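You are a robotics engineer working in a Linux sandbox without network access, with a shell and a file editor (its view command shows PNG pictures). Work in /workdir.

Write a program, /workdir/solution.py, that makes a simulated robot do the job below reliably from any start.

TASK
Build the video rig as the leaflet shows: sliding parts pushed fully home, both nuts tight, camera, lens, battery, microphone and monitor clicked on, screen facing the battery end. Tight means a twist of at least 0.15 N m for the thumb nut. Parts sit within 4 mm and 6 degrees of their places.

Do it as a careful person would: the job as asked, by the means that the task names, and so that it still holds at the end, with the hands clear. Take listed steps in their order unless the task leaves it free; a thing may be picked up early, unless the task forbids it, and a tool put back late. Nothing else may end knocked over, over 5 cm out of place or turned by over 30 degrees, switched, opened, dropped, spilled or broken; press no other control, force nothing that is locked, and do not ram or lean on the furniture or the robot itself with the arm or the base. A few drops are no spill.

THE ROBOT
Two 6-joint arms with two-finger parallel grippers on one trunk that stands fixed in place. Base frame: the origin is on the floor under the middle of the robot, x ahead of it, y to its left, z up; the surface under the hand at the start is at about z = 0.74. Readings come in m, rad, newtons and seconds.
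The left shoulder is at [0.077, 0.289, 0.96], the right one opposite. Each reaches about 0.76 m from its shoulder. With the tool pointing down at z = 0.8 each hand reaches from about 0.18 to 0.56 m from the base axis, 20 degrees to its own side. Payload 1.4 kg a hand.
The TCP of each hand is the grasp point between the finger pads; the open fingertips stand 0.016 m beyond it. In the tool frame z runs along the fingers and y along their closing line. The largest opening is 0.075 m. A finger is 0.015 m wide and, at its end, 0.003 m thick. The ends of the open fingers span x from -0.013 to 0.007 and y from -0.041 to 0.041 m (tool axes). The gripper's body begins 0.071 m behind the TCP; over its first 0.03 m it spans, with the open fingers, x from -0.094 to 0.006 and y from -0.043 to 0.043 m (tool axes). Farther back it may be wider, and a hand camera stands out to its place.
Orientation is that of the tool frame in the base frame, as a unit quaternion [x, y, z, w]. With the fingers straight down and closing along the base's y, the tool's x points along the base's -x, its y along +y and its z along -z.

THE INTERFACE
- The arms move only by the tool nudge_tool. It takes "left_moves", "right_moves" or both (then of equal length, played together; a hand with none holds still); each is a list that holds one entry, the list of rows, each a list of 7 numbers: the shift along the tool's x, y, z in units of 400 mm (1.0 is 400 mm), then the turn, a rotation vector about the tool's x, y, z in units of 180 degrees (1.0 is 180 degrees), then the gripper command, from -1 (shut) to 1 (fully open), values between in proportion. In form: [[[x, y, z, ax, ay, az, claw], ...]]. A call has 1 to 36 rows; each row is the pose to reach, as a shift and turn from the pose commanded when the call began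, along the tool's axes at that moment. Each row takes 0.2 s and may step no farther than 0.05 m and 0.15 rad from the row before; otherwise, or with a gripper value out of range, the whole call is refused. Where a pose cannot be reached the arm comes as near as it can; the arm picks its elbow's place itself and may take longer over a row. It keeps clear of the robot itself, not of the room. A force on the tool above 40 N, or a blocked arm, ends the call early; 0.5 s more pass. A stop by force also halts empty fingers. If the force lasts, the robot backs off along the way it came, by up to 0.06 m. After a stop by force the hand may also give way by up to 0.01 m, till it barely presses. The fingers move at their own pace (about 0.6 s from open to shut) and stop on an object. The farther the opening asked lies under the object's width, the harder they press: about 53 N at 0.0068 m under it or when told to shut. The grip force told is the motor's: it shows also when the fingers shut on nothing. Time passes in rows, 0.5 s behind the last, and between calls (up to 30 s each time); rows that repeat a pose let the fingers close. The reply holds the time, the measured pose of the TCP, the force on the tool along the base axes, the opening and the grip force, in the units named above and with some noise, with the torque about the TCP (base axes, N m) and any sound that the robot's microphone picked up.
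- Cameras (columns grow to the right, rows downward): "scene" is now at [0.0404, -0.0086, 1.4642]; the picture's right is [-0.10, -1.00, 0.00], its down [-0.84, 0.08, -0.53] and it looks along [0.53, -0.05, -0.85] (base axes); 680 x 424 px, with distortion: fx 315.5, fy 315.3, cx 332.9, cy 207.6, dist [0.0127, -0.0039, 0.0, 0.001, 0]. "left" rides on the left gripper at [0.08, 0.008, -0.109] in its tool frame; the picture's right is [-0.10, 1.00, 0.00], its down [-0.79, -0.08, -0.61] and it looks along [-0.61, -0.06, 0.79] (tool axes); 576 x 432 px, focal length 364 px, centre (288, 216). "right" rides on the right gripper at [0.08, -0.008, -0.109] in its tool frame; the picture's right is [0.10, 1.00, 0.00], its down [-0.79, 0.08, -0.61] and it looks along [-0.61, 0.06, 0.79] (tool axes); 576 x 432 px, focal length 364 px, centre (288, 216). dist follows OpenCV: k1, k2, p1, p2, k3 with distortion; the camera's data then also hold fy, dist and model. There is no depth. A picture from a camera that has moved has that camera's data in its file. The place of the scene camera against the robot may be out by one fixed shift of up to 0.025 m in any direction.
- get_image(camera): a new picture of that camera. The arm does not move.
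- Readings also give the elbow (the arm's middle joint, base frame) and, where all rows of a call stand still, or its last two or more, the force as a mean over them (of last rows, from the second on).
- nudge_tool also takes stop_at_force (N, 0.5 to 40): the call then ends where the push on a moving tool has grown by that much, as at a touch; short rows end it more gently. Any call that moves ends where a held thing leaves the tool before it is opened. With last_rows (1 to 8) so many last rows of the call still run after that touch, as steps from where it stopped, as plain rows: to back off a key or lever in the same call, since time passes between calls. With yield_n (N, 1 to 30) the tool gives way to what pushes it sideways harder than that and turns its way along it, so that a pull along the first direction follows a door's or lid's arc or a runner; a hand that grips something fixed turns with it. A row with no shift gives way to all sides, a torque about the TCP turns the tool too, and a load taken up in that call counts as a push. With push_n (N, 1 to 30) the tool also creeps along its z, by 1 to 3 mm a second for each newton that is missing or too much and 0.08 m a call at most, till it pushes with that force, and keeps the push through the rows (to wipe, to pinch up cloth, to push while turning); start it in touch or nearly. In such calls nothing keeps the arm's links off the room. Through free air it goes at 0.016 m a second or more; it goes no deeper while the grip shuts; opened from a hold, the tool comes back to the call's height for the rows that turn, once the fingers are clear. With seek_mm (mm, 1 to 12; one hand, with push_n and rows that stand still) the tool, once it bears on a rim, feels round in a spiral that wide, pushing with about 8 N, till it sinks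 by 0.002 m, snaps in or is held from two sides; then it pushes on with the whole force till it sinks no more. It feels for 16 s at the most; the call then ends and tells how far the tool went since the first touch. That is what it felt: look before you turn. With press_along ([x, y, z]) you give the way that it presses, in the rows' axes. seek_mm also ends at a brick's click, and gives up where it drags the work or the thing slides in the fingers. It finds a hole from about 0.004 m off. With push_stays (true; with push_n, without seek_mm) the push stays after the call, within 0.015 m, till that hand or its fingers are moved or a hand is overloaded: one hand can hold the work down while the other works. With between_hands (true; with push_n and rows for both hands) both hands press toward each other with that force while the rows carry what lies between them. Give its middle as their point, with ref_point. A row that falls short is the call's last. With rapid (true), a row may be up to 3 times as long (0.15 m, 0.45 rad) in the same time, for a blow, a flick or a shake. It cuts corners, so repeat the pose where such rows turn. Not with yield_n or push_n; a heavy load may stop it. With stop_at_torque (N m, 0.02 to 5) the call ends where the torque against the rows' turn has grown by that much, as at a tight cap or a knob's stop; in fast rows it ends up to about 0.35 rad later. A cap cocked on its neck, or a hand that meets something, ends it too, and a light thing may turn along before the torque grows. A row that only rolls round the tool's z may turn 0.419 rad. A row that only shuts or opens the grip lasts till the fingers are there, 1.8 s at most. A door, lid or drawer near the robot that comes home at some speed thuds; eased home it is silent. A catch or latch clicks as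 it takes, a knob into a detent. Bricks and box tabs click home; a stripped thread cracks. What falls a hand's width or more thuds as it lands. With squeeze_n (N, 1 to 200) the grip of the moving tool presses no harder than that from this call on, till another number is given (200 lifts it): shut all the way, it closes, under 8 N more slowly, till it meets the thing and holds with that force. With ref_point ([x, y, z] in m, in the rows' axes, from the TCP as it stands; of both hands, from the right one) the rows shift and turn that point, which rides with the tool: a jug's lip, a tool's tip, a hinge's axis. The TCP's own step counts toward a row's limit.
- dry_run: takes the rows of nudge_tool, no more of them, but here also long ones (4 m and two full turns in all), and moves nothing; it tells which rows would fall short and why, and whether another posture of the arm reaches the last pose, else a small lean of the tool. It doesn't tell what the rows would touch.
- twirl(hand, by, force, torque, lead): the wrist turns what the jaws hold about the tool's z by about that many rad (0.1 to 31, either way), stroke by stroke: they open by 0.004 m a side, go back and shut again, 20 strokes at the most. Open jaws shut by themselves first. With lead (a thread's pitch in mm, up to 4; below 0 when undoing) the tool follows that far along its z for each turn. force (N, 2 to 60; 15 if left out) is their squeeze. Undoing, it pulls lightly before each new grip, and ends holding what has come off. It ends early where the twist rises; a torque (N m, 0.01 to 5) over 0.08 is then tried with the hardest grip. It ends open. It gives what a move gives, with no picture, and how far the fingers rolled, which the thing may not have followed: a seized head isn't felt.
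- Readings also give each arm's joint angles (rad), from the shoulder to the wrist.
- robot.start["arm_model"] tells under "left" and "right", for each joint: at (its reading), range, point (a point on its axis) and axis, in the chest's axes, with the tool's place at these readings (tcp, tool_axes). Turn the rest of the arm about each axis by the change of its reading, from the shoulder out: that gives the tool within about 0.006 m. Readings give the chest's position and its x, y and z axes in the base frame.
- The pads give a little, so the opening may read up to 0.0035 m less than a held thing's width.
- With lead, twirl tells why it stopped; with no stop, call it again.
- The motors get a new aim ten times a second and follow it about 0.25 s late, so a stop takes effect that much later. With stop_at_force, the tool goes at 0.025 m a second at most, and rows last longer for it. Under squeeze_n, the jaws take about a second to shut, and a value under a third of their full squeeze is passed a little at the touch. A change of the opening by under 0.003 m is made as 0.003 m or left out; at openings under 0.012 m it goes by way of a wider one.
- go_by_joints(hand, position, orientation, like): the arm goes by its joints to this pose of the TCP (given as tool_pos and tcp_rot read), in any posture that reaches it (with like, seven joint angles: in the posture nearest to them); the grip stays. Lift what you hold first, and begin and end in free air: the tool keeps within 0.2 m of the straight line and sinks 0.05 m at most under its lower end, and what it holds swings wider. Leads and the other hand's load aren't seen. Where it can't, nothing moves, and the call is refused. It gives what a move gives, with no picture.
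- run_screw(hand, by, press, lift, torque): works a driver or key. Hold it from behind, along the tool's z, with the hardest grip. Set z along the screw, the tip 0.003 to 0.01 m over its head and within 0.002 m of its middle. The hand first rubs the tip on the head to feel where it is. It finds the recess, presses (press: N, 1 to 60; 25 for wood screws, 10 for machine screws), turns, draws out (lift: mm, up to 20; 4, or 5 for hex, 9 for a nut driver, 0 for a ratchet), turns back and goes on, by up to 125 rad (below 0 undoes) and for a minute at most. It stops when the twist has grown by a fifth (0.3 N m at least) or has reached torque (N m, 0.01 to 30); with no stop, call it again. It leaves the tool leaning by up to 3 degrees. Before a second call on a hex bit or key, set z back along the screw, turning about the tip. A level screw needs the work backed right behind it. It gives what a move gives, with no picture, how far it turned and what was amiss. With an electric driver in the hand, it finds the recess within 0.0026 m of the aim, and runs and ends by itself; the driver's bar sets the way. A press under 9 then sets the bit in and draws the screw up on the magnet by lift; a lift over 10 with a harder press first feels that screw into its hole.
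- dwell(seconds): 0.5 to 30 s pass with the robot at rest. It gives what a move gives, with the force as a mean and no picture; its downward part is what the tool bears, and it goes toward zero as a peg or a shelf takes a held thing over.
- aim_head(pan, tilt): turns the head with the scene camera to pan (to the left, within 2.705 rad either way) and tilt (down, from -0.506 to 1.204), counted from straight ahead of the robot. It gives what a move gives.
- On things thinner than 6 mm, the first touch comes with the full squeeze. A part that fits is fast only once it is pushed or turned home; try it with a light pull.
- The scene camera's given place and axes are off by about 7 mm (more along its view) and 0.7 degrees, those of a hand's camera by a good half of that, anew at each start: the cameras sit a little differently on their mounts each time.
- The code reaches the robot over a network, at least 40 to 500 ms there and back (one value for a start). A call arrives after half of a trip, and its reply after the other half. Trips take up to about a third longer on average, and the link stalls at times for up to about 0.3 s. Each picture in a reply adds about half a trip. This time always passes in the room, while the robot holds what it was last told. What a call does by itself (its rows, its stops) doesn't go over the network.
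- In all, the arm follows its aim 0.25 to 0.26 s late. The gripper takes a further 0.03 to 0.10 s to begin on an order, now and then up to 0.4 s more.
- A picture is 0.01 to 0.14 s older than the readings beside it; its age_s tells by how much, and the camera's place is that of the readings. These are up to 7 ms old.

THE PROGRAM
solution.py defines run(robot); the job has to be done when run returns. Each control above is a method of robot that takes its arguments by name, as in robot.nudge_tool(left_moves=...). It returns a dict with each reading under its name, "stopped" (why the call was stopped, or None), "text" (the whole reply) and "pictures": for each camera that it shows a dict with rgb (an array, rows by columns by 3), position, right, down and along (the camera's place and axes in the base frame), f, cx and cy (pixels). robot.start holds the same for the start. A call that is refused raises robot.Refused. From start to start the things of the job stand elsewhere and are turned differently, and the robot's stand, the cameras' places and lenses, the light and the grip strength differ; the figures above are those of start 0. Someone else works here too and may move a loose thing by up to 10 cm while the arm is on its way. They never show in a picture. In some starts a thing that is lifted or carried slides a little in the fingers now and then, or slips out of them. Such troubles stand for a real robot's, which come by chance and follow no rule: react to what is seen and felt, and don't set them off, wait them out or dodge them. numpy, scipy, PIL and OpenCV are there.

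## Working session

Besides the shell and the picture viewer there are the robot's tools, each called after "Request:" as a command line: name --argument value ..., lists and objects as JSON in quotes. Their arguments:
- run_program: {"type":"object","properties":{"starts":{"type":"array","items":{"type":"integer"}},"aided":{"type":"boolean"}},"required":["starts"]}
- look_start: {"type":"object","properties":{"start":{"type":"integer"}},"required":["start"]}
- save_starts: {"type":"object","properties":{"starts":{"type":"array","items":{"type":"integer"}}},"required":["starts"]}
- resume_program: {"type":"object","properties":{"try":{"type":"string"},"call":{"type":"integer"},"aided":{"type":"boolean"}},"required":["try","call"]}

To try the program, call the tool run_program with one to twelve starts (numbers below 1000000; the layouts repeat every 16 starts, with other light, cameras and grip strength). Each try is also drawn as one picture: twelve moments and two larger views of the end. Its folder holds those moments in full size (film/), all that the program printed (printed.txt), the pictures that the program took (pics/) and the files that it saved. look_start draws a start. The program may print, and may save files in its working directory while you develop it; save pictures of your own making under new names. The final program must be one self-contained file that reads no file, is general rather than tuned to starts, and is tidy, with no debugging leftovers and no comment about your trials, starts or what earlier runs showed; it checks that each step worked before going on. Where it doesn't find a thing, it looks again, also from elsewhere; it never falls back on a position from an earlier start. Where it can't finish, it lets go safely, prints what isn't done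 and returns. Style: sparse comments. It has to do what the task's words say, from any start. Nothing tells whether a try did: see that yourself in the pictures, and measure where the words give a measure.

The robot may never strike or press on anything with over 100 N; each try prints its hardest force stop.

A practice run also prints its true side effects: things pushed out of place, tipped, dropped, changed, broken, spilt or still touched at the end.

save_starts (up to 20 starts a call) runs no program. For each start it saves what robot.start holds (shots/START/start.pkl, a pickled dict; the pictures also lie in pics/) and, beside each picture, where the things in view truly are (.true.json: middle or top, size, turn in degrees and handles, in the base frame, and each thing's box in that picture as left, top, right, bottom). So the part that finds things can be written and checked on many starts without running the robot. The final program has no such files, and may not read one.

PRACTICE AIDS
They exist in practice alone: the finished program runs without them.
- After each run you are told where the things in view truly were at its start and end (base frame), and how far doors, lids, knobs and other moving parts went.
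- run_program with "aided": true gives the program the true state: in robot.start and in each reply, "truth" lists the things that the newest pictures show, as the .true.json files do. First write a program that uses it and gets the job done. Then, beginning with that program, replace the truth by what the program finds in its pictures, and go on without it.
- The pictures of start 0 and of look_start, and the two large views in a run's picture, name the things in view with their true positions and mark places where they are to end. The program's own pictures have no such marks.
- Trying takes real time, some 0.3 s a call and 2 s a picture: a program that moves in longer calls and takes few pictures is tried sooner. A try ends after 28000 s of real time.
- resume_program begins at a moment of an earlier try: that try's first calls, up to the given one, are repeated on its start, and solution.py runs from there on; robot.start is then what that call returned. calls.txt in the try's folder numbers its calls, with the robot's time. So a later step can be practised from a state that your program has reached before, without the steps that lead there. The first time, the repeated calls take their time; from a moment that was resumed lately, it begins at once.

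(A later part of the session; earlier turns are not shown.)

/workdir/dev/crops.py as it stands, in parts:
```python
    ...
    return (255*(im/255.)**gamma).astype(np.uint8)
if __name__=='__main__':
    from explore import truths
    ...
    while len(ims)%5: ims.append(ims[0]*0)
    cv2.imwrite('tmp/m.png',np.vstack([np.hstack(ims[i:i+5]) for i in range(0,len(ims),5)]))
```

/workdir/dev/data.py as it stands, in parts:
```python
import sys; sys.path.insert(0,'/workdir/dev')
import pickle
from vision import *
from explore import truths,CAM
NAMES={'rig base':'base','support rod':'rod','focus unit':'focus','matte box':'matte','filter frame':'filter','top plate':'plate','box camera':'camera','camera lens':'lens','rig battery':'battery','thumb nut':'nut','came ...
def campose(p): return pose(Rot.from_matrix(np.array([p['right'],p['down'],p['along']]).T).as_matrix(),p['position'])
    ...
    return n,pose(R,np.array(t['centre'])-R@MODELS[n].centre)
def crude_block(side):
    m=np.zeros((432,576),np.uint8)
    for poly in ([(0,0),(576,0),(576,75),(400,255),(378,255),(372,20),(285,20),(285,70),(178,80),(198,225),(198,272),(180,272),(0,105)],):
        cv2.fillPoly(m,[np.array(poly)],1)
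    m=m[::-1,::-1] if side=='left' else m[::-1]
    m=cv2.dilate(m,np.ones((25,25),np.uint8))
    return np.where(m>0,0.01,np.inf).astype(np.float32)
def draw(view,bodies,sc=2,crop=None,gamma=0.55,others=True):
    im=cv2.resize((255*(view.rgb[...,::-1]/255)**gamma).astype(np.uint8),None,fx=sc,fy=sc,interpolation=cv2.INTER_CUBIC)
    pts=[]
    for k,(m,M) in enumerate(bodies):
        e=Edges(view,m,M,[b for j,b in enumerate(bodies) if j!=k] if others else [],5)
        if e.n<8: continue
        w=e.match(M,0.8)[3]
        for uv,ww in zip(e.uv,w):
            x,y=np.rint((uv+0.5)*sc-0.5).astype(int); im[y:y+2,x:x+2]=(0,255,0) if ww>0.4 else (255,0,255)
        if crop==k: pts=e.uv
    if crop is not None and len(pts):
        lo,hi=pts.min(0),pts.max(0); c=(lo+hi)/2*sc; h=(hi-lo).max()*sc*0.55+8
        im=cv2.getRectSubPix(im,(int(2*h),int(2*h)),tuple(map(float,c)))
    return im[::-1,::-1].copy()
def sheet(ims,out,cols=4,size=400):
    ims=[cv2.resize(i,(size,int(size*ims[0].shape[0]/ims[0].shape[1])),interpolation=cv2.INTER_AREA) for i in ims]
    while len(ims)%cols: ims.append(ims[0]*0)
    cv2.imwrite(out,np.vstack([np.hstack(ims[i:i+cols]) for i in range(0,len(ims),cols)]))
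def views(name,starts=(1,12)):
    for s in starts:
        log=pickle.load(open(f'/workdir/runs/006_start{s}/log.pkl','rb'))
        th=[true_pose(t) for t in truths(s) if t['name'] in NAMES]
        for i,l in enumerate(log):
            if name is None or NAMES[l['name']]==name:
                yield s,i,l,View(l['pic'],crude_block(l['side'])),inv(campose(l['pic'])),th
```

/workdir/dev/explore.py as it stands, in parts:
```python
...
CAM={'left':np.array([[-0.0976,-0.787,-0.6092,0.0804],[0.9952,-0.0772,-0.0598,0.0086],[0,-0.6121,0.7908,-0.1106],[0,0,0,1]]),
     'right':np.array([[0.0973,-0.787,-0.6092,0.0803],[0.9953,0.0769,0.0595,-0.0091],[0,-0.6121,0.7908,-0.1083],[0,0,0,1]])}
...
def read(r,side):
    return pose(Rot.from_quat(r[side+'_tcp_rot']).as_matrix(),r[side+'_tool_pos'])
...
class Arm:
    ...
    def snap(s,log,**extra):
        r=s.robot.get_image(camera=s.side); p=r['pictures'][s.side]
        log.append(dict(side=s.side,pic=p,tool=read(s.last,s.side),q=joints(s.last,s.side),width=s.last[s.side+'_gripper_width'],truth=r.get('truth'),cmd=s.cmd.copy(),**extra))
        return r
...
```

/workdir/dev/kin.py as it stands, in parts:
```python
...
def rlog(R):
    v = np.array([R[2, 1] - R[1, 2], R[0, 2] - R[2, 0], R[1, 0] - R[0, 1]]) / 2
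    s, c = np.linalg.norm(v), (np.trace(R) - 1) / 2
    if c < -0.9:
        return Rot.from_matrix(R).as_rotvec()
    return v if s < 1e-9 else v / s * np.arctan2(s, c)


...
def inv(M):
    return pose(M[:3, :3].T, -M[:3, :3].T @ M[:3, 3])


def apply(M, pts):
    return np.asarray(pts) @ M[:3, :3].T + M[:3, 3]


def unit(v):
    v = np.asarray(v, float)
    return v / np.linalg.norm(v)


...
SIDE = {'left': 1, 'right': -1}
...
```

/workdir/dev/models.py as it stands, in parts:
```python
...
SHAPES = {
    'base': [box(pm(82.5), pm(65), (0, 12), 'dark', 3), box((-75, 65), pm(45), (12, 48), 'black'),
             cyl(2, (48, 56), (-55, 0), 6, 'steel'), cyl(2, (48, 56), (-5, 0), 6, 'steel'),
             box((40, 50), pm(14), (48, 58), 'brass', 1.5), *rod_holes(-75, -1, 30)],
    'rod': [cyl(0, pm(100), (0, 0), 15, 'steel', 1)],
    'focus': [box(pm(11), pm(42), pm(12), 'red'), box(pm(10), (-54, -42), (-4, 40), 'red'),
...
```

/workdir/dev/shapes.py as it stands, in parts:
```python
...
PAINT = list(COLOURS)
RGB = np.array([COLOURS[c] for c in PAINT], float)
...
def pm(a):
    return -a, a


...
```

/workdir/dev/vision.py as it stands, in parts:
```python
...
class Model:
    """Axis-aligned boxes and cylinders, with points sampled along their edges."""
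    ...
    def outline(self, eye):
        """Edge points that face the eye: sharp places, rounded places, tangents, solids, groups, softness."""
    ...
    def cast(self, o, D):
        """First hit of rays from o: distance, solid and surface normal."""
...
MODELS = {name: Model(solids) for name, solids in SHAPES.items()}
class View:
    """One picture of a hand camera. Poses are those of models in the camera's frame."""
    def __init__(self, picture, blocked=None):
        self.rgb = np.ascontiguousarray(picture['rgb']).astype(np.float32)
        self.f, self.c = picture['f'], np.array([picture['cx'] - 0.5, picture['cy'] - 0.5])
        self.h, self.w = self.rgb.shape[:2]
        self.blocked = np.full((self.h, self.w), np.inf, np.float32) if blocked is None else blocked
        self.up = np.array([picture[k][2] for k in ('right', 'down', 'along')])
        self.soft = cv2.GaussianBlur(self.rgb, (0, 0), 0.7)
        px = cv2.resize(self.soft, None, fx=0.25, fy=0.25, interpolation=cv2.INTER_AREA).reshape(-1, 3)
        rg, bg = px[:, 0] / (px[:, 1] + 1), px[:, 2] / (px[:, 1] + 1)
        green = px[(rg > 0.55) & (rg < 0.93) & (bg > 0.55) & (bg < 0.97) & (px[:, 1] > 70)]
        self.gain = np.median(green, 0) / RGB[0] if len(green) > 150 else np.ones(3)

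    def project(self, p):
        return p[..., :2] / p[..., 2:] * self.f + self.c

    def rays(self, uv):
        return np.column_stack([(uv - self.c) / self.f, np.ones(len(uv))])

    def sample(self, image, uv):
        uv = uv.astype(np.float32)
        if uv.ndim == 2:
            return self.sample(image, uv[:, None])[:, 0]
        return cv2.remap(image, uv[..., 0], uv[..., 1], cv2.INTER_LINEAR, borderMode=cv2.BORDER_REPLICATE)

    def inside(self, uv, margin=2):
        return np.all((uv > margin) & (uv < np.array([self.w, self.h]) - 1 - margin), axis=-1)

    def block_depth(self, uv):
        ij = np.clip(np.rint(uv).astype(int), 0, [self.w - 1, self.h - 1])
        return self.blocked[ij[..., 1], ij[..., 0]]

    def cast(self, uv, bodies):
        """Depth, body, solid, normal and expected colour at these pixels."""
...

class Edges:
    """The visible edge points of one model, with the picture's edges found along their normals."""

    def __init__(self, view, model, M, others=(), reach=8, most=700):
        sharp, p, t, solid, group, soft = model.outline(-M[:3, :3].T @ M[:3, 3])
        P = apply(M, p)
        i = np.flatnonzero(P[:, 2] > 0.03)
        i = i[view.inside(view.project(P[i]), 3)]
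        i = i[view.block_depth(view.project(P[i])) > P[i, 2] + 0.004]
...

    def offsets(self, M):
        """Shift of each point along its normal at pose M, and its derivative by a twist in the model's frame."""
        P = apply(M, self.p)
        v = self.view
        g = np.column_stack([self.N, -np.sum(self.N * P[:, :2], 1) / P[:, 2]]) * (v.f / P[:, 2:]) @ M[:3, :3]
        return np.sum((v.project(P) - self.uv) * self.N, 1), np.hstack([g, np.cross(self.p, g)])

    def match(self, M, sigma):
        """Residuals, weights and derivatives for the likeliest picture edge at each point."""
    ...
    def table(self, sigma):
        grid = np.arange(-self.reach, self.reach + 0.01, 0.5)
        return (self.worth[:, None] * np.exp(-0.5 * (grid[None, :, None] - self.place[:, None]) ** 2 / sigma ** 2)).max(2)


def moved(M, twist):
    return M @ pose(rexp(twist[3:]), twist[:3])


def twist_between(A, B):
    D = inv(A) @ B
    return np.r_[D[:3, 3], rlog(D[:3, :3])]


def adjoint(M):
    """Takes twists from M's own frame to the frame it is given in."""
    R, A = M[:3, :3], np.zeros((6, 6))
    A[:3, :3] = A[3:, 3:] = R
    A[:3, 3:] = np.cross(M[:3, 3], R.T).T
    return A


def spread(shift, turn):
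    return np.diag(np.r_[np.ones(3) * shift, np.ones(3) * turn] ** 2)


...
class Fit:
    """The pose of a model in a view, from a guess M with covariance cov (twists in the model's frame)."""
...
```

```bash
cd /workdir; python3 - <<'E'
s=open('dev/vision.py').read()
a=s.index("class Edges:"); b=s.index("    def offsets(self, M):")
new='''class Profiles:
    """Points of a model, with the picture's edges found along their normals."""

    def measure(self, view, M, p, t, group, reach, colour, vague, soft):
        self.view, self.reach, self.n, self.p, self.group = view, reach, len(p), p, group
        if self.n < 8:
            return
        P = apply(M, p)
        self.uv, T, self.N, _ = view.directions(P, t @ M[:3, :3].T)
        self.px_per_m = view.f / P[:, 2]
        self.blur = soft * self.px_per_m
        d = np.arange(-reach - 2, reach + 2.01, 0.5)
        line = self.uv[:, None] + d[None, :, None] * self.N[:, None]
        strip = sum(view.sample(view.soft, line + s * T[:, None]) for s in (-1.5, 0, 1.5)) / 3
        grad = strip[:, 4:] - strip[:, :-4]
        level = (strip[:, 4:] + strip[:, :-4]).mean(2) / 2
        change = colour[1] - colour[0]
        size = np.linalg.norm(change, axis=1)
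        sure = (size > 0.55 * np.linalg.norm(colour, axis=2).min(0) + 12) & ~vague
        along = np.einsum('ndc,nc->nd', grad, change / (size[:, None] + 1e-9))
        g = np.where(sure[:, None], np.maximum(along, -0.15 * along), np.linalg.norm(grad, axis=2))
        g[~view.inside(line[:, 2:-2], 1) | (view.block_depth(line[:, 2:-2]) < P[:, 2:] + 0.004)] = 0
        half = np.where(sure[:, None], np.maximum(0.13 * size[:, None], 4), 0) + 2.5 + 0.05 * level
        mid = g[:, 1:-1]
        peak = (mid > g[:, :-2]) & (mid >= g[:, 2:]) & (g[:, :-2] > 0) & (g[:, 2:] > 0)
        bend = np.minimum(g[:, :-2] - 2 * mid + g[:, 2:], -1e-6)
        place = d[3:-3] + 0.25 * np.clip((g[:, :-2] - g[:, 2:]) / bend, -1, 1)
        worth = np.where(peak, mid ** 2 / (mid ** 2 + half[:, 1:-1] ** 2), 0)
        best = np.argsort(-(worth * (1 + 0.001 * mid)), axis=1)[:, :4 + reach // 3]
        self.place, self.worth = np.take_along_axis(place, best, 1), np.take_along_axis(worth, best, 1)

'''
s=s[:a]+new+s[b:]
s=s.replace('''    def rays(self, uv):''','''    def directions(self, P, tangent):
        """Pixels of these edge points, their tangents and normals in the picture, and their foreshortening."""
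        uv = self.project(P)
        T = self.project(P + 1e-3 * tangent) - uv
        length = np.linalg.norm(T, axis=1) + 1e-9
        T /= length[:, None]
        return uv, T, T[:, ::-1] * [1, -1], length * P[:, 2] / self.f * 1e3

    def rays(self, uv):''')
s=s.replace('''        self.up = np.array([picture[k][2] for k in ('right', 'down', 'along')])
''','''        self.up = np.array([picture[k][2] for k in ('right', 'down', 'along')])
''')
a=s.index("def moved(M")
s=s[:a]+'''class Edges(Profiles):
    """The edges of a model that show at pose M among the other bodies."""

    def __init__(self, view, model, M, others=(), reach=8, most=700):
        sharp, p, t, solid, group, soft = model.outline(-M[:3, :3].T @ M[:3, 3])
        P = apply(M, p)
        i = np.flatnonzero(P[:, 2] > 0.03)
        i = i[view.inside(view.project(P[i]), 3)]
        i = i[view.block_depth(view.project(P[i])) > P[i, 2] + 0.004]
        i = thin(i, 2 * most)
        S = apply(M, sharp[i])
        at, _, N, length = view.directions(S, t[i] @ M[:3, :3].T)
        depth, body, hit, normal, paint, colour = (
            a.reshape((2, len(i)) + a.shape[1:])
            for a in view.cast(np.vstack([at - 0.6 * N, at + 0.6 * N]), [(model, M), *others]))
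        own = (body == 0) & (hit == solid[i]) & (np.abs(depth - S[:, 2]) < 0.006)
        level = np.abs(np.minimum(depth[0], 9) - np.minimum(depth[1], 9)) < 0.003
        same = (paint[0] == paint[1]) & (np.sum(normal[0] * normal[1], 1) > 0.9) & level
        hidden = (depth < S[:, 2] - np.where(body > 0, 0.001, 0.006)).any(0)
        ok = thin(np.flatnonzero(own.any(0) & ~hidden & ~same & (length > 0.25)), most)
        i, self.solid = i[ok], solid[i[ok]]
        vague = np.isin(paint[:, ok], [PAINT.index('steel'), PAINT.index('open')]).any(0)
        self.measure(view, M, p[i], t[i], group[i], reach, colour[:, ok], vague, soft[i])


def thin(items, most):
    return items if len(items) <= most else items[np.linspace(0, len(items) - 1, most).astype(int)]


'''+s[a:]
open('dev/vision.py','w').write(s)
E
cat > tmp/fing.py <<'E'
import sys; sys.path.insert(0,'dev')
from data import *
np.set_printoptions(precision=2,suppress=True,linewidth=150)
# vertices for the left hand, closed; (x,y,z,finger sign)
V=np.array([(9.7,1.8,5,1),(9.7,6.3,-19,1),(10,21.3,-55,1),(-2,0,8,1),(-20,0,-11,1),(-38,0,-42,1),
            (9.7,-1.8,5,-1),(9.7,-6.3,-19,-1),(10,-22,-59,-1),(-2,0,8,-1),(-20,0,-11,-1),(-48,0,-52,-1),
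            (10.5,-30,-70.3,1),(10.5,-2,-70.3,1),(10.5,-4,-68.7,-1),(10.3,-21,-68.6,-1)],float)
SEG=[(0,1,1),(1,2,1),(4,3,1),(5,4,1),(7,6,1),(8,7,1),(9,10,1),(10,11,1),(12,13,0),(14,15,0)]
V0=V.copy()
pics=[]
for s in range(16):
    d=pickle.load(open(f'shots/{s}/start.pkl','rb'))
    for side in SIDE: pics.append(((s,side),View(d['pictures'][side]),0.075))
for l in pickle.load(open('runs/010_start5/log.pkl','rb'))[0][:8]: pics.append(((5,l['side']),View(l['pic']),l['width']))
keys=sorted({p[0] for p in pics}); Ms={k:inv(CAM[k[1]]) for k in keys}
ts=np.linspace(0.08,0.92,22)
def points(side,w):
    p=[];t=[];g=[];W=[];sil=[]
    Q=V[:,:3]/1000+np.outer(V[:,3]*w/2,Y); Q=Q*[1,SIDE[side],1]
    for k,(a,b,s) in enumerate(SEG):
        if w<0.03 and k in(2,3,6,7,8): continue
        for u in ts:
            p.append(Q[a]*(1-u)+Q[b]*u);t.append(unit(Q[b]-Q[a])*SIDE[side]);g.append(k);ww=np.zeros(len(V));ww[a]=1-u;ww[b]=u;W.append(ww);sil.append(s)
    return map(np.array,(p,t,g,W,sil))
def prof(v,k,w,reach):
    p,t,g,W,sil=points(k[1],w); e=Profiles()
    col=np.array([np.tile(RGB[0]*v.gain,(len(p),1)),np.tile((60.,60,60),(len(p),1))])
    e.measure(v,Ms[k],p,t,g,reach,col[::SG],sil==0,np.zeros(len(p))); return e,W
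sc=[]
for SG in(1,-1): sc.append(prof(pics[32][1],pics[32][0],0.075,12)[0].worth[:,0].mean())
SG=1 if sc[0]>sc[1] else -1; print(sc,SG)
def coarse(k,v,w):
    for it in range(2):
        e,W=prof(v,k,w,36); J=e.offsets(Ms[k])[1][:,:3]
        tab=e.table(2.5); gr=np.stack(np.meshgrid(*[np.arange(-14,14.1,0.7)/1000/(1+2*it)]*3),-1).reshape(-1,3)
        idx=np.clip((gr@J.T*2+72.5).astype(int),0,144); s=tab[np.arange(e.n),idx].mean(1); Ms[k]=moved(Ms[k],np.r_[gr[s.argmax()],0,0,0])
for k,v,w in pics[:32]: coarse(k,v,w)
nv=V.size//4*3
for it,sig in enumerate((3,3,2,2,1.5,1.5,1,1,1,1,1)):
    n=nv+6*len(keys); H=np.zeros((n,n)); b=np.zeros(n); good=[]
    for k,v,w in pics:
        e,W=prof(v,k,w,8); r,wt,J,gd=e.match(Ms[k],sig); good.append(gd.mean())
        A=np.zeros((e.n,n)); A[:,:nv]=(W[:,:,None]*(J[:,None,:3]*[1,SIDE[k[1]],1])).reshape(e.n,-1); j=nv+6*keys.index(k); A[:,j:j+6]=J
        H+=A.T@(wt[:,None]*A); b+=A.T@(wt*r)
    pv=np.ones((len(V),3))/0.004**2; pv[[3,4,5,9,10,11],1]=1/0.0004**2; pv[:,2]=1/0.01**2
    H[:nv,:nv]+=np.diag(pv.ravel())*0.2; 
    for i,k in enumerate(keys):
        j=nv+6*i; Ad=adjoint(Ms[k]); P=Ad.T@np.linalg.inv(spread(0.004,0.006))@Ad
        H[j:j+6,j:j+6]+=P; b[j:j+6]-=P@twist_between(inv(CAM[k[1]]),Ms[k])
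    for a,c in((3,9),(4,10),(0,6),(1,7)):
        for ax,sg in((0,1),(1,-1),(2,1)):
            row=np.zeros(n);row[3*a+ax]=1;row[3*c+ax]=-sg; H+=np.outer(row,row)/0.0003**2; b-=row*(V[a,ax]-sg*V[c,ax])/1000/0.0003**2
    d=np.linalg.solve(H,b); V[:,:3]+=d[:nv].reshape(-1,3)*1000
    for i,k in enumerate(keys): Ms[k]=moved(Ms[k],d[nv+6*i:nv+6*i+6])
print(np.array(good)); print(V)
off=np.array([np.r_[(inv(Ms[k])[:3,3]-CAM[k[1]][:3,3])*1000,np.degrees(rlog(inv(Ms[k])[:3,:3]@CAM[k[1]][:3,:3].T))] for k in keys])
print(off[0::2].mean(0),off[1::2].mean(0),off.std(0)); print(off[10:12],np.abs(off).max(0))
E
python3 tmp/fing.py
```

```text
[np.float64(0.5078779717537012), np.float64(0.941727393050429)] -1
[0.94 0.9  0.89 0.92 0.87 0.96 0.93 0.92 0.94 0.96 0.83 0.88 0.88 0.94 0.89 0.88 0.93 0.94 0.87 0.95 0.87 0.91 0.86 0.92 0.92 0.92 0.94 0.89 0.89
 0.86 0.85 0.92 0.89 0.83 0.82 0.88 0.88 0.8  0.81 0.88]
[[  7.58   2.27   8.28   1.  ]
 [  7.67   6.39 -15.29   1.  ]
 [  7.84  22.05 -53.17   1.  ]
 [ -1.53  -0.13  16.55   1.  ]
 [-16.22  -0.26   1.15   1.  ]
 [-42.79   1.46 -28.58   1.  ]
 [  7.53  -2.14   8.26  -1.  ]
 [  7.68  -6.22 -15.25  -1.  ]
 [  8.29 -22.96 -56.73  -1.  ]
 [ -1.54   0.07  16.56  -1.  ]
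 [-16.21   0.11   1.15  -1.  ]
 [-48.52  -2.1  -34.7   -1.  ]
 [  8.1  -30.   -65.93   1.  ]
 [  8.26  -2.   -65.95   1.  ]
 [  8.92  -3.98 -64.58  -1.  ]
 [  8.91 -20.98 -64.65  -1.  ]]
[-0.01 -0.42  0.42 -0.09  0.02  0.05] [ 0.01  1.34 -0.42  0.05 -0.02 -0.05] [3.24 2.43 4.45 0.19 0.16 0.12]
[[-2.51 -1.09  3.83 -0.45  0.12  0.02]
 [ 3.73  1.54 -6.6  -0.18  0.09  0.02]] [6.32 4.51 9.94 0.45 0.26 0.27]
```

```bash
cd /workdir; cat > dev/hand.py <<'E'
import numpy as np
import cv2
from scipy.spatial import ConvexHull
from vision import *

# Outline of the left hand's shut fingers in mm: x, y, z and the way each corner moves as they open.
CORNERS = np.array([
    (7.58, 2.27, 8.28, 1), (7.67, 6.39, -15.29, 1), (7.84, 22.05, -53.17, 1), (-1.53, -0.13, 16.55, 1),
    (-16.22, -0.26, 1.15, 1), (-42.79, 1.46, -28.58, 1), (7.53, -2.14, 8.26, -1), (7.68, -6.22, -15.25, -1),
    (8.29, -22.96, -56.73, -1), (-1.54, 0.07, 16.56, -1), (-16.21, 0.11, 1.15, -1), (-48.52, -2.1, -34.7, -1),
    (8.1, -30, -65.93, 1), (8.26, -2, -65.95, 1), (8.92, -3.98, -64.58, -1), (8.91, -20.98, -64.65, -1)])
LINES = np.array([(1, 0), (2, 1), (6, 7), (7, 8), (14, 15), (3, 4), (4, 5), (10, 9), (11, 10), (12, 13)])
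FINGER_TIP = [(7.7, 0, 12), (7.7, 2, 12), (-1.5, 0, 16.5), (-1.5, 2, 16.5),
              (7.7, 0, -15.3), (7.7, 6.4, -15.3), (-31, 0.5, -15.3), (-31, 6, -15.3)]
FINGER_ROOT = FINGER_TIP[4:] + [(8.3, 23, -55), (8.5, 23.5, -66), (8.5, 2, -66), (-60, 23, -55), (-80, 2, -66),
                                (-80, 23, -66)]


def corners(x, y, z):
    return [(a, b, c) for a in x for b in y for c in z]


def hand_blocks(side, width):
    """Convex pieces of the hand that its own camera sees, in the tool frame."""
    half = width * 500
    pieces = [(np.array(p) + (0, half, 0)) * (1, s, 1) for p in (FINGER_TIP, FINGER_ROOT) for s in (1, -1)]
    pieces += [corners((-20, 8.5), (half - 35, half + 24), (-80, -65.5)), corners((-90, 0), pm(48), (-100, -76))]
    return [np.array(p) * (1, SIDE[side], 1) / 1000 for p in pieces]


def hand_depth(picture, side, width, mount):
    """Depth of the hand's own parts at each pixel."""
    h, w = picture['rgb'].shape[:2]
    f, c = picture['f'], np.array([picture['cx'] - 0.5, picture['cy'] - 0.5])
    depth = np.full((h, w), np.inf, np.float32)
    for piece in hand_blocks(side, width):
        P = apply(inv(mount), piece)
        mask = np.zeros((h, w), np.uint8)
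        cv2.fillConvexPoly(mask, cv2.convexHull(np.rint(P[:, :2] / P[:, 2:] * f + c).astype(np.int32)), 1)
        v, u = np.nonzero(mask)
        planes = np.unique(ConvexHull(P).equations.round(7), axis=0)
        planes = planes[planes[:, 3] > 0]
        slope = np.column_stack([(u - c[0]) / f, (v - c[1]) / f, np.ones(len(u))]) @ planes[:, :3].T
        t = np.minimum((planes[:, 3] / np.maximum(-slope, 1e-3)).max(1), P[:, 2].max())
        depth[v, u] = np.minimum(depth[v, u], t)
    return cv2.erode(np.minimum(depth, 9), np.ones((7, 7), np.uint8))


def finger_edges(view, side, width, M, reach):
    Q = (CORNERS[:, :3] / 1000 + np.outer(CORNERS[:, 3] * width / 2, Y)) * (1, SIDE[side], 1)
    group = np.repeat(np.arange(10 if width > 0.03 else 5), 22)
    a, b = Q[LINES[group, 0]], Q[LINES[group, 1]]
    p = a + (b - a) * np.resize(np.linspace(0.08, 0.92, 22), len(group))[:, None]
    t = (b - a) / np.linalg.norm(b - a, axis=1, keepdims=True) * SIDE[side]
    colour = np.array([np.tile(c, (len(p), 1)) for c in (RGB[0] * view.gain, (60., 60, 60))])
    e = Profiles()
    e.measure(view, M, p, t, group, reach, colour, group % 5 == 4, np.zeros(len(p)))
    return e


def find_mount(side, shots, nominal):
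    """The camera's true pose in the tool frame, from pictures of the fingers at known openings."""
    M = guess = inv(nominal)
    for step in (0.0007, 0.00025):
        grid = np.stack(np.meshgrid(*[np.arange(-20, 21) * step] * 3), -1).reshape(-1, 3).astype(np.float32)
        score = 0
        for view, width in shots:
            e = finger_edges(view, side, width, M, 44)
            idx = np.clip((grid @ e.offsets(M)[1][:, :3].T.astype(np.float32) * 2 + 88.5).astype(np.int16), 0, 176)
            score = score + e.table(2.5)[np.arange(e.n), idx].sum(1)
        M = moved(M, np.r_[grid[score.argmax()], 0, 0, 0])
    prior = adjoint(M).T @ np.linalg.inv(spread(0.005, 0.003)) @ adjoint(M)
    for sigma in (3, 2, 1.5, 1, 1, 1):
        H, b = prior.copy(), -prior @ twist_between(guess, M)
        for view, width in shots:
            r, w, J, _ = finger_edges(view, side, width, M, 8).match(M, sigma)
            H, b = H + J.T @ (w[:, None] * J), b + J.T @ (w * r)
        M = moved(M, np.linalg.solve(H, b))
    return inv(M)
E
python3 - <<'E'
s=open('/workdir/dev/data.py').read()
s=s.replace("from vision import *","from hand import *")
a=s.index("def crude_block"); b=s.index("def draw")
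s=s[:a]+'''import functools
@functools.cache
def mount(s,side):
    d=pickle.load(open(f'/workdir/shots/{s}/start.pkl','rb'))
    return find_mount(side,[(View(d['pictures'][side]),0.075)],CAM[side])
@functools.cache
def open_block(s,side):
    d=pickle.load(open(f'/workdir/shots/{s}/start.pkl','rb'))
    return hand_depth(d['pictures'][side],side,0.075,mount(s,side))
'''+s[b:]
s=s.replace("View(l['pic'],crude_block(l['side'])),inv(campose(l['pic']))","View(l['pic'],open_block(s,l['side'])),inv(campose(l['pic'])@inv(CAM[l['side']])@mount(s,l['side']))")
open('/workdir/dev/data.py','w').write(s)
E
cat > dev/geom.py <<'E'
# bundle adjustment of the part shapes:  python3 dev/geom.py name [iters]
import sys; sys.path.insert(0,'/workdir/dev')
from data import *
import copy,time
np.set_printoptions(precision=1,suppress=True,linewidth=150)
def prior_cov(M):   # camera error seen in the model's frame
    A=adjoint(inv(M)); return A@spread(0.004,0.025)@A.T+spread(0.002,0.01)
def adjust(name,obs,iters=4,sd=0.002):
    solids=copy.deepcopy(SHAPES[name]); S0=np.array([s['span'] for s in solids]); ns=len(solids)
    for it in range(iters):
        m=Model(solids); H=np.zeros((6*ns,6*ns)); b=np.zeros(6*ns); sc=[]
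        for o in obs:
            f=Fit(o['v'],m,o['M'],prior_cov(o['M'])*(1 if it<2 else 0.1),o['others'],wide=it<2); o['M']=f.M; o['score']=f.score; sc.append(f.score)
            if f.n<30 or f.score<0.25: continue
            e=Edges(o['v'],m,f.M,o['others'],12); r,w,J,g=e.match(f.M,max(5-1.5*it,1.2))
            u=(e.p-m.lo[e.solid])/(m.hi-m.lo)[e.solid]; A=np.zeros((e.n,ns,2,3)); rows=np.arange(e.n)
            A[rows,e.solid,0]=J[:,:3]*(1-u); A[rows,e.solid,1]=J[:,:3]*u; A=A.reshape(e.n,-1)
            Hp=np.linalg.inv(J.T@(w[:,None]*J)+np.linalg.inv(prior_cov(f.M))); B=A.T@(w[:,None]*J)
            H+=A.T@(w[:,None]*A)-B@Hp@B.T; b+=A.T@(w*r)-B@Hp@(J.T@(w*r))
        S=np.array([s['span'] for s in solids]); x=S.ravel()
        def tie(row,val,s):
            nonlocal H,b; row=row.ravel(); H+=np.outer(row,row)/s**2; b+=row*(val-row@x)/s**2
        for k,s in enumerate(solids):
            for a in range(3):
                for e_ in(0,1):
                    row=np.zeros((ns,2,3)); row[k,e_,a]=1
                    tie(row,S0[k,e_,a],0.00005 if (k,e_,a) in FIX.get(name,()) else sd)
            if s['axis']>=0:
                row=np.zeros((ns,2,3)); row[k,:,s['axis']-1]=(-1,1); row[k,:,s['axis']-2]=(1,-1); tie(row,0,1e-5)
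            if s['flat']:
                a=abs(s['flat'])-1; row=np.zeros((ns,2,3)); row[k,:,a]=(-1,1); tie(row,0.0001,1e-6)
                out=int(s['flat']>0); j=[j for j in range(k) if abs(S0[j,out,a]-S0[k,1-out,a])<1e-6][0]
                row=np.zeros((ns,2,3)); row[k,1-out,a]=1; row[j,out,a]=-1; tie(row,0,1e-6)
        d=np.linalg.solve(H,b).reshape(ns,2,3)
        for s,dd in zip(solids,d): s['span']=s['span']+dd
    print(name,'scores',np.round(np.array(sc)*100))
    for s,s0 in zip(solids,S0):
        sp=s['span']*1000
        print(' ',s['colour'][:6].ljust(6),'CYL' if s['axis']>=0 else 'box','flat' if s['flat'] else '    ',*[(f'[{sp[0,a]:.1f},{sp[1,a]:.1f}]' if (s['axis']<0 and not s['flat']) or a==s['axis'] else f'c{sp[:,a].mean():.1f} d{sp[1,a]-sp[0,a]:.1f}').ljust(16) for a in range(3)],f' max change {np.abs(s["span"]-s0).max()*1000:.1f}')
    return Model(solids)
both=lambda k,a:[(k,0,a),(k,1,a)]
FIX={'base':both(0,0)+both(0,1)+[(0,0,2),(4,1,2)],'focus':both(2,0)+[(0,0,2),(0,1,1),(3,0,1)],'matte':both(1,1)+[(0,0,2),(1,1,2)],'filter':both(0,1)+[(0,0,2),(1,1,2)],
 'plate':[(0,1,0),(1,0,0),(0,0,2)]+both(0,1),'camera':both(0,0)+both(0,1)+[(0,0,2)],'lens':[(0,0,0),(3,1,0)],'battery':both(0,0)+both(0,1)+both(0,2),'nut':both(0,0)+[(0,1,2)],
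 'mic':[(0,0,2),(2,1,0),(3,0,0)]+both(0,1),'monitor':both(1,1)+[(0,0,2),(1,1,2)],'rod rest':both(0,0)+both(0,1)+[(0,0,2)]}
if __name__=='__main__':
  ims=[]
  for name in sys.argv[1:]:
    obs=[]
    for s,i,l,v,C,th in views({'lens rest':'lens','filter rest':'filter','rod':'rod rest'}.get(name,name)):
        cand=[k for k,(n,M) in enumerate(th) if n==name]
        if not cand: continue
        k=min(cand,key=lambda k:np.linalg.norm((C@th[k][1])[:2,3]))
        obs.append(dict(v=v,M=C@th[k][1],others=[(MODELS[n],C@M) for j,(n,M) in enumerate(th) if j!=k],id=f'{s}:{i}'))
    m=adjust(name,obs,5)
    for o in thin(np.array(sorted(obs,key=lambda o:o['score'])),12//len(sys.argv[1:])):
        im=cv2.resize(draw(o['v'],[(m,o['M'])],3,0),(400,400),interpolation=cv2.INTER_AREA); cv2.putText(im,o['id']+f" {o['score']:.2f}",(3,14),0,0.5,(0,0,255),1); ims.append(im)
  sheet(ims,'tmp/m.png',4)
E
export OMP_NUM_THREADS=1 OPENBLAS_NUM_THREADS=1; time python3 dev/geom.py base focus matte
```

```text
base scores [70. 50. 82. 82. 77. 76. 85. 71. 81. 75. 85. 74. 81. 76. 79. 83. 84. 77.]
  dark   box      [-82.5,82.6]     [-65.0,65.0]     [0.2,13.5]        max change 1.5
  black  box      [-77.5,63.5]     [-43.0,43.0]     [13.3,46.1]       max change 2.5
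  steel  CYL      c-57.7 d5.6      c-0.0 d5.6       [46.5,53.2]       max change 2.9
  steel  CYL      c-7.5 d5.3       c-0.0 d5.3       [46.4,53.3]       max change 2.9
  brass  box      [37.2,48.5]      [-14.5,14.5]     [55.1,57.8]       max change 7.1
  hole   CYL flat [-77.6,-77.5]    c-30.1 d15.4     c31.3 d15.4       max change 2.6
  hole   CYL flat [-77.6,-77.5]    c30.2 d15.4      c31.4 d15.4       max change 2.7
focus scores [78. 71. 80. 83. 75. 73. 78. 65. 69. 70. 68. 70. 72. 78.]
  red    box      [-12.4,12.4]     [-44.0,42.0]     [-12.0,14.4]      max change 2.4
  red    box      [-12.3,12.2]     [-57.4,-44.8]    [-0.9,42.8]       max change 3.4
  white  CYL      c-0.0 d46.0      [-60.7,-57.2]    c23.0 d46.0       max change 3.7
  black  CYL      c0.0 d34.9       [-73.0,-60.4]    c23.0 d34.9       max change 3.4
  black  CYL      [-4.0,3.9]       c-38.3 d24.6     c45.2 d24.6       max change 2.6
  dark r CYL flat [-12.5,-12.4]    c-31.1 d15.7     c0.9 d15.7        max change 2.3
  dark r CYL flat [-12.5,-12.4]    c29.3 d15.6      c0.9 d15.6        max change 2.1
  dark r CYL flat [12.4,12.5]      c-30.7 d19.4     c5.3 d19.4        max change 6.0
  dark r CYL flat [12.4,12.5]      c29.2 d27.4      c1.4 d27.4        max change 6.1
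matte scores [66. 68. 62. 69. 63. 81. 77. 77. 76. 80. 76. 76. 69. 79. 81. 61. 77. 70.]
  black  box      [-17.1,14.4]     [-43.1,43.1]     [-12.0,17.2]      max change 6.1
  dark   box      [-25.6,2.2]      [-52.0,52.0]     [15.9,97.0]       max change 2.9
  dark   box      [2.7,14.3]       [-48.1,48.0]     [17.6,96.9]       max change 4.6
  hole   box flat c6.9 d9.2        c-0.1 d82.5      c97.1 d0.1        max change 2.0
  open   CYL flat [14.3,14.4]      c-0.1 d38.5      c56.0 d38.5       max change 1.3
  hole   box flat c-25.7 d0.1      c-0.7 d101.4     c56.4 d76.3       max change 2.7
  hole   CYL flat [-17.2,-17.1]    c-33.3 d20.3     c2.2 d20.3        max change 6.1
  hole   CYL flat [-17.2,-17.1]    c30.2 d14.9      c0.7 d14.9        max change 6.1
  hole   CYL flat [14.4,14.5]      c-30.2 d15.4     c0.5 d15.4        max change 3.4
  hole   CYL flat [14.4,14.5]      c31.1 d19.0      c-2.1 d19.0       max change 3.4
real	0m14.211s
user	0m13.116s
sys	0m0.785s
```

View /workdir/tmp/m.png

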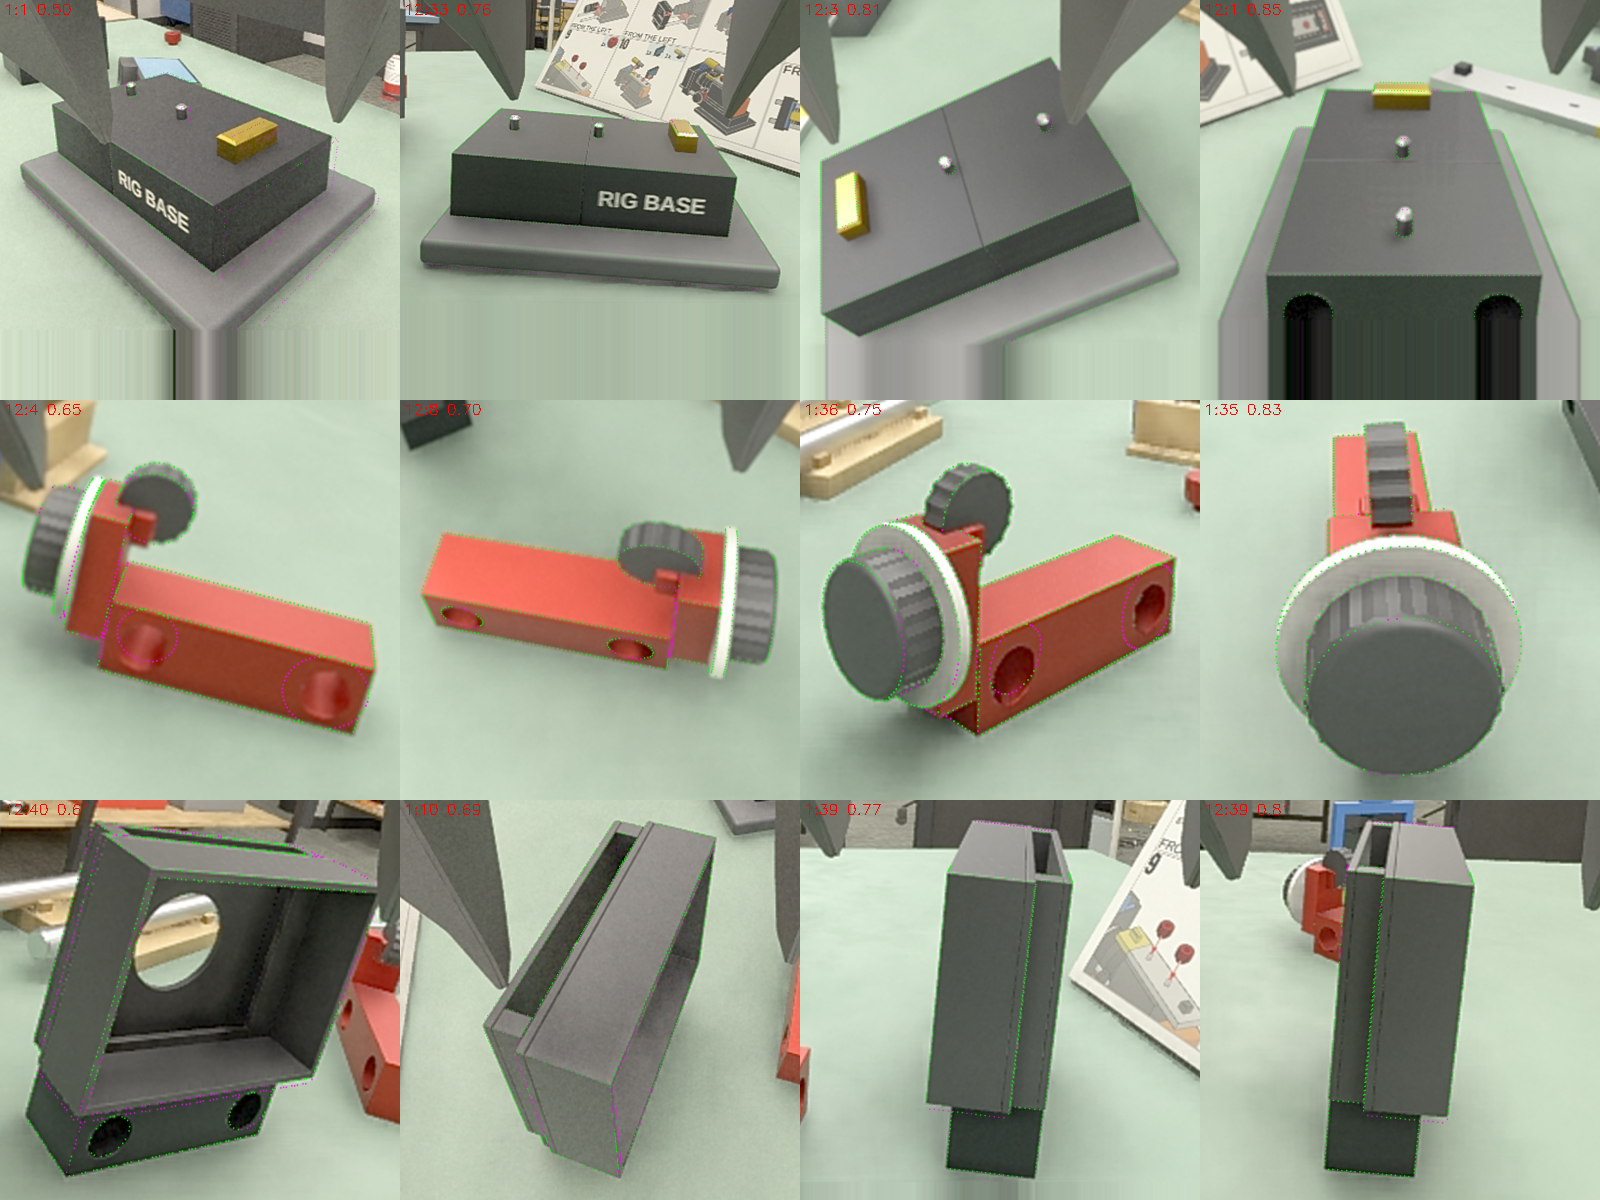

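```bash
cd /workdir && ls -la . dev runs && wc -l dev/*.py
```

```text
.:
total 40
drwxr-xr-x  8 agent agent 4096 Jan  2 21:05 .
drwxr-xr-x 22 root  root  4096 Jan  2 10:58 ..
drwxr-xr-x  3 agent agent 4096 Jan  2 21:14 dev
drwxr-xr-x  2 agent agent 4096 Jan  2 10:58 pics
drwxr-xr-x 13 agent agent 4096 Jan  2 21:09 runs
drwxr-xr-x 18 agent agent 4096 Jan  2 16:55 shots
-rw-r--r--  1 agent agent 1219 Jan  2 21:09 solution.py
drwxr-xr-x  3 agent agent 4096 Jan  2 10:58 start0
drwxr-xr-x  2 agent agent 4096 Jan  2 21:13 tmp

dev:
total 68
drwxr-xr-x 3 agent agent  4096 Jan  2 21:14 .
drwxr-xr-x 8 agent agent  4096 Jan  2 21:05 ..
drwxr-xr-x 2 agent agent  4096 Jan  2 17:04 __pycache__
-rw-r--r-- 1 agent agent  1400 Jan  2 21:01 crops.py
-rw-r--r-- 1 agent agent  2770 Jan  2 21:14 data.py
-rw-r--r-- 1 agent agent  3863 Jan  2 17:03 explore.py
-rw-r--r-- 1 agent agent  4007 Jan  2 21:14 geom.py
-rw-r--r-- 1 agent agent  4227 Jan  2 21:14 hand.py
-rw-r--r-- 1 agent agent  3328 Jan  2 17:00 kin.py
-rw-r--r-- 1 agent agent  3340 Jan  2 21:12 models.py
-rw-r--r-- 1 agent agent   718 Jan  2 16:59 mont.py
-rw-r--r-- 1 agent agent  1444 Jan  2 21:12 shapes.py
-rw-r--r-- 1 agent agent 16312 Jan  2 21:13 vision.py

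runs:
total 52
drwxr-xr-x 13 agent agent 4096 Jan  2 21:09 .
drwxr-xr-x  8 agent agent 4096 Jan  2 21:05 ..
drwxr-xr-x  3 agent agent 4096 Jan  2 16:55 002_start1
drwxr-xr-x  4 agent agent 4096 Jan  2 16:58 003_start1
drwxr-xr-x  4 agent agent 4096 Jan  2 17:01 004_start1
drwxr-xr-x  4 agent agent 4096 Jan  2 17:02 005_start1
drwxr-xr-x  4 agent agent 4096 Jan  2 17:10 006_start1
drwxr-xr-x  4 agent agent 4096 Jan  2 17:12 006_start12
drwxr-xr-x  4 agent agent 4096 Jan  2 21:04 007_start5
drwxr-xr-x  4 agent agent 4096 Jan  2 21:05 008_start5
drwxr-xr-x  4 agent agent 4096 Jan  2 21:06 009_start5
drwxr-xr-x  4 agent agent 4096 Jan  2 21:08 010_start5
drwxr-xr-x  4 agent agent 4096 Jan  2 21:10 011_start5
   27 dev/crops.py
   49 dev/data.py
   69 dev/explore.py
   57 dev/geom.py
   79 dev/hand.py
  123 dev/kin.py
   42 dev/models.py
   16 dev/mont.py
   38 dev/shapes.py
  328 dev/vision.py
  828 total
```

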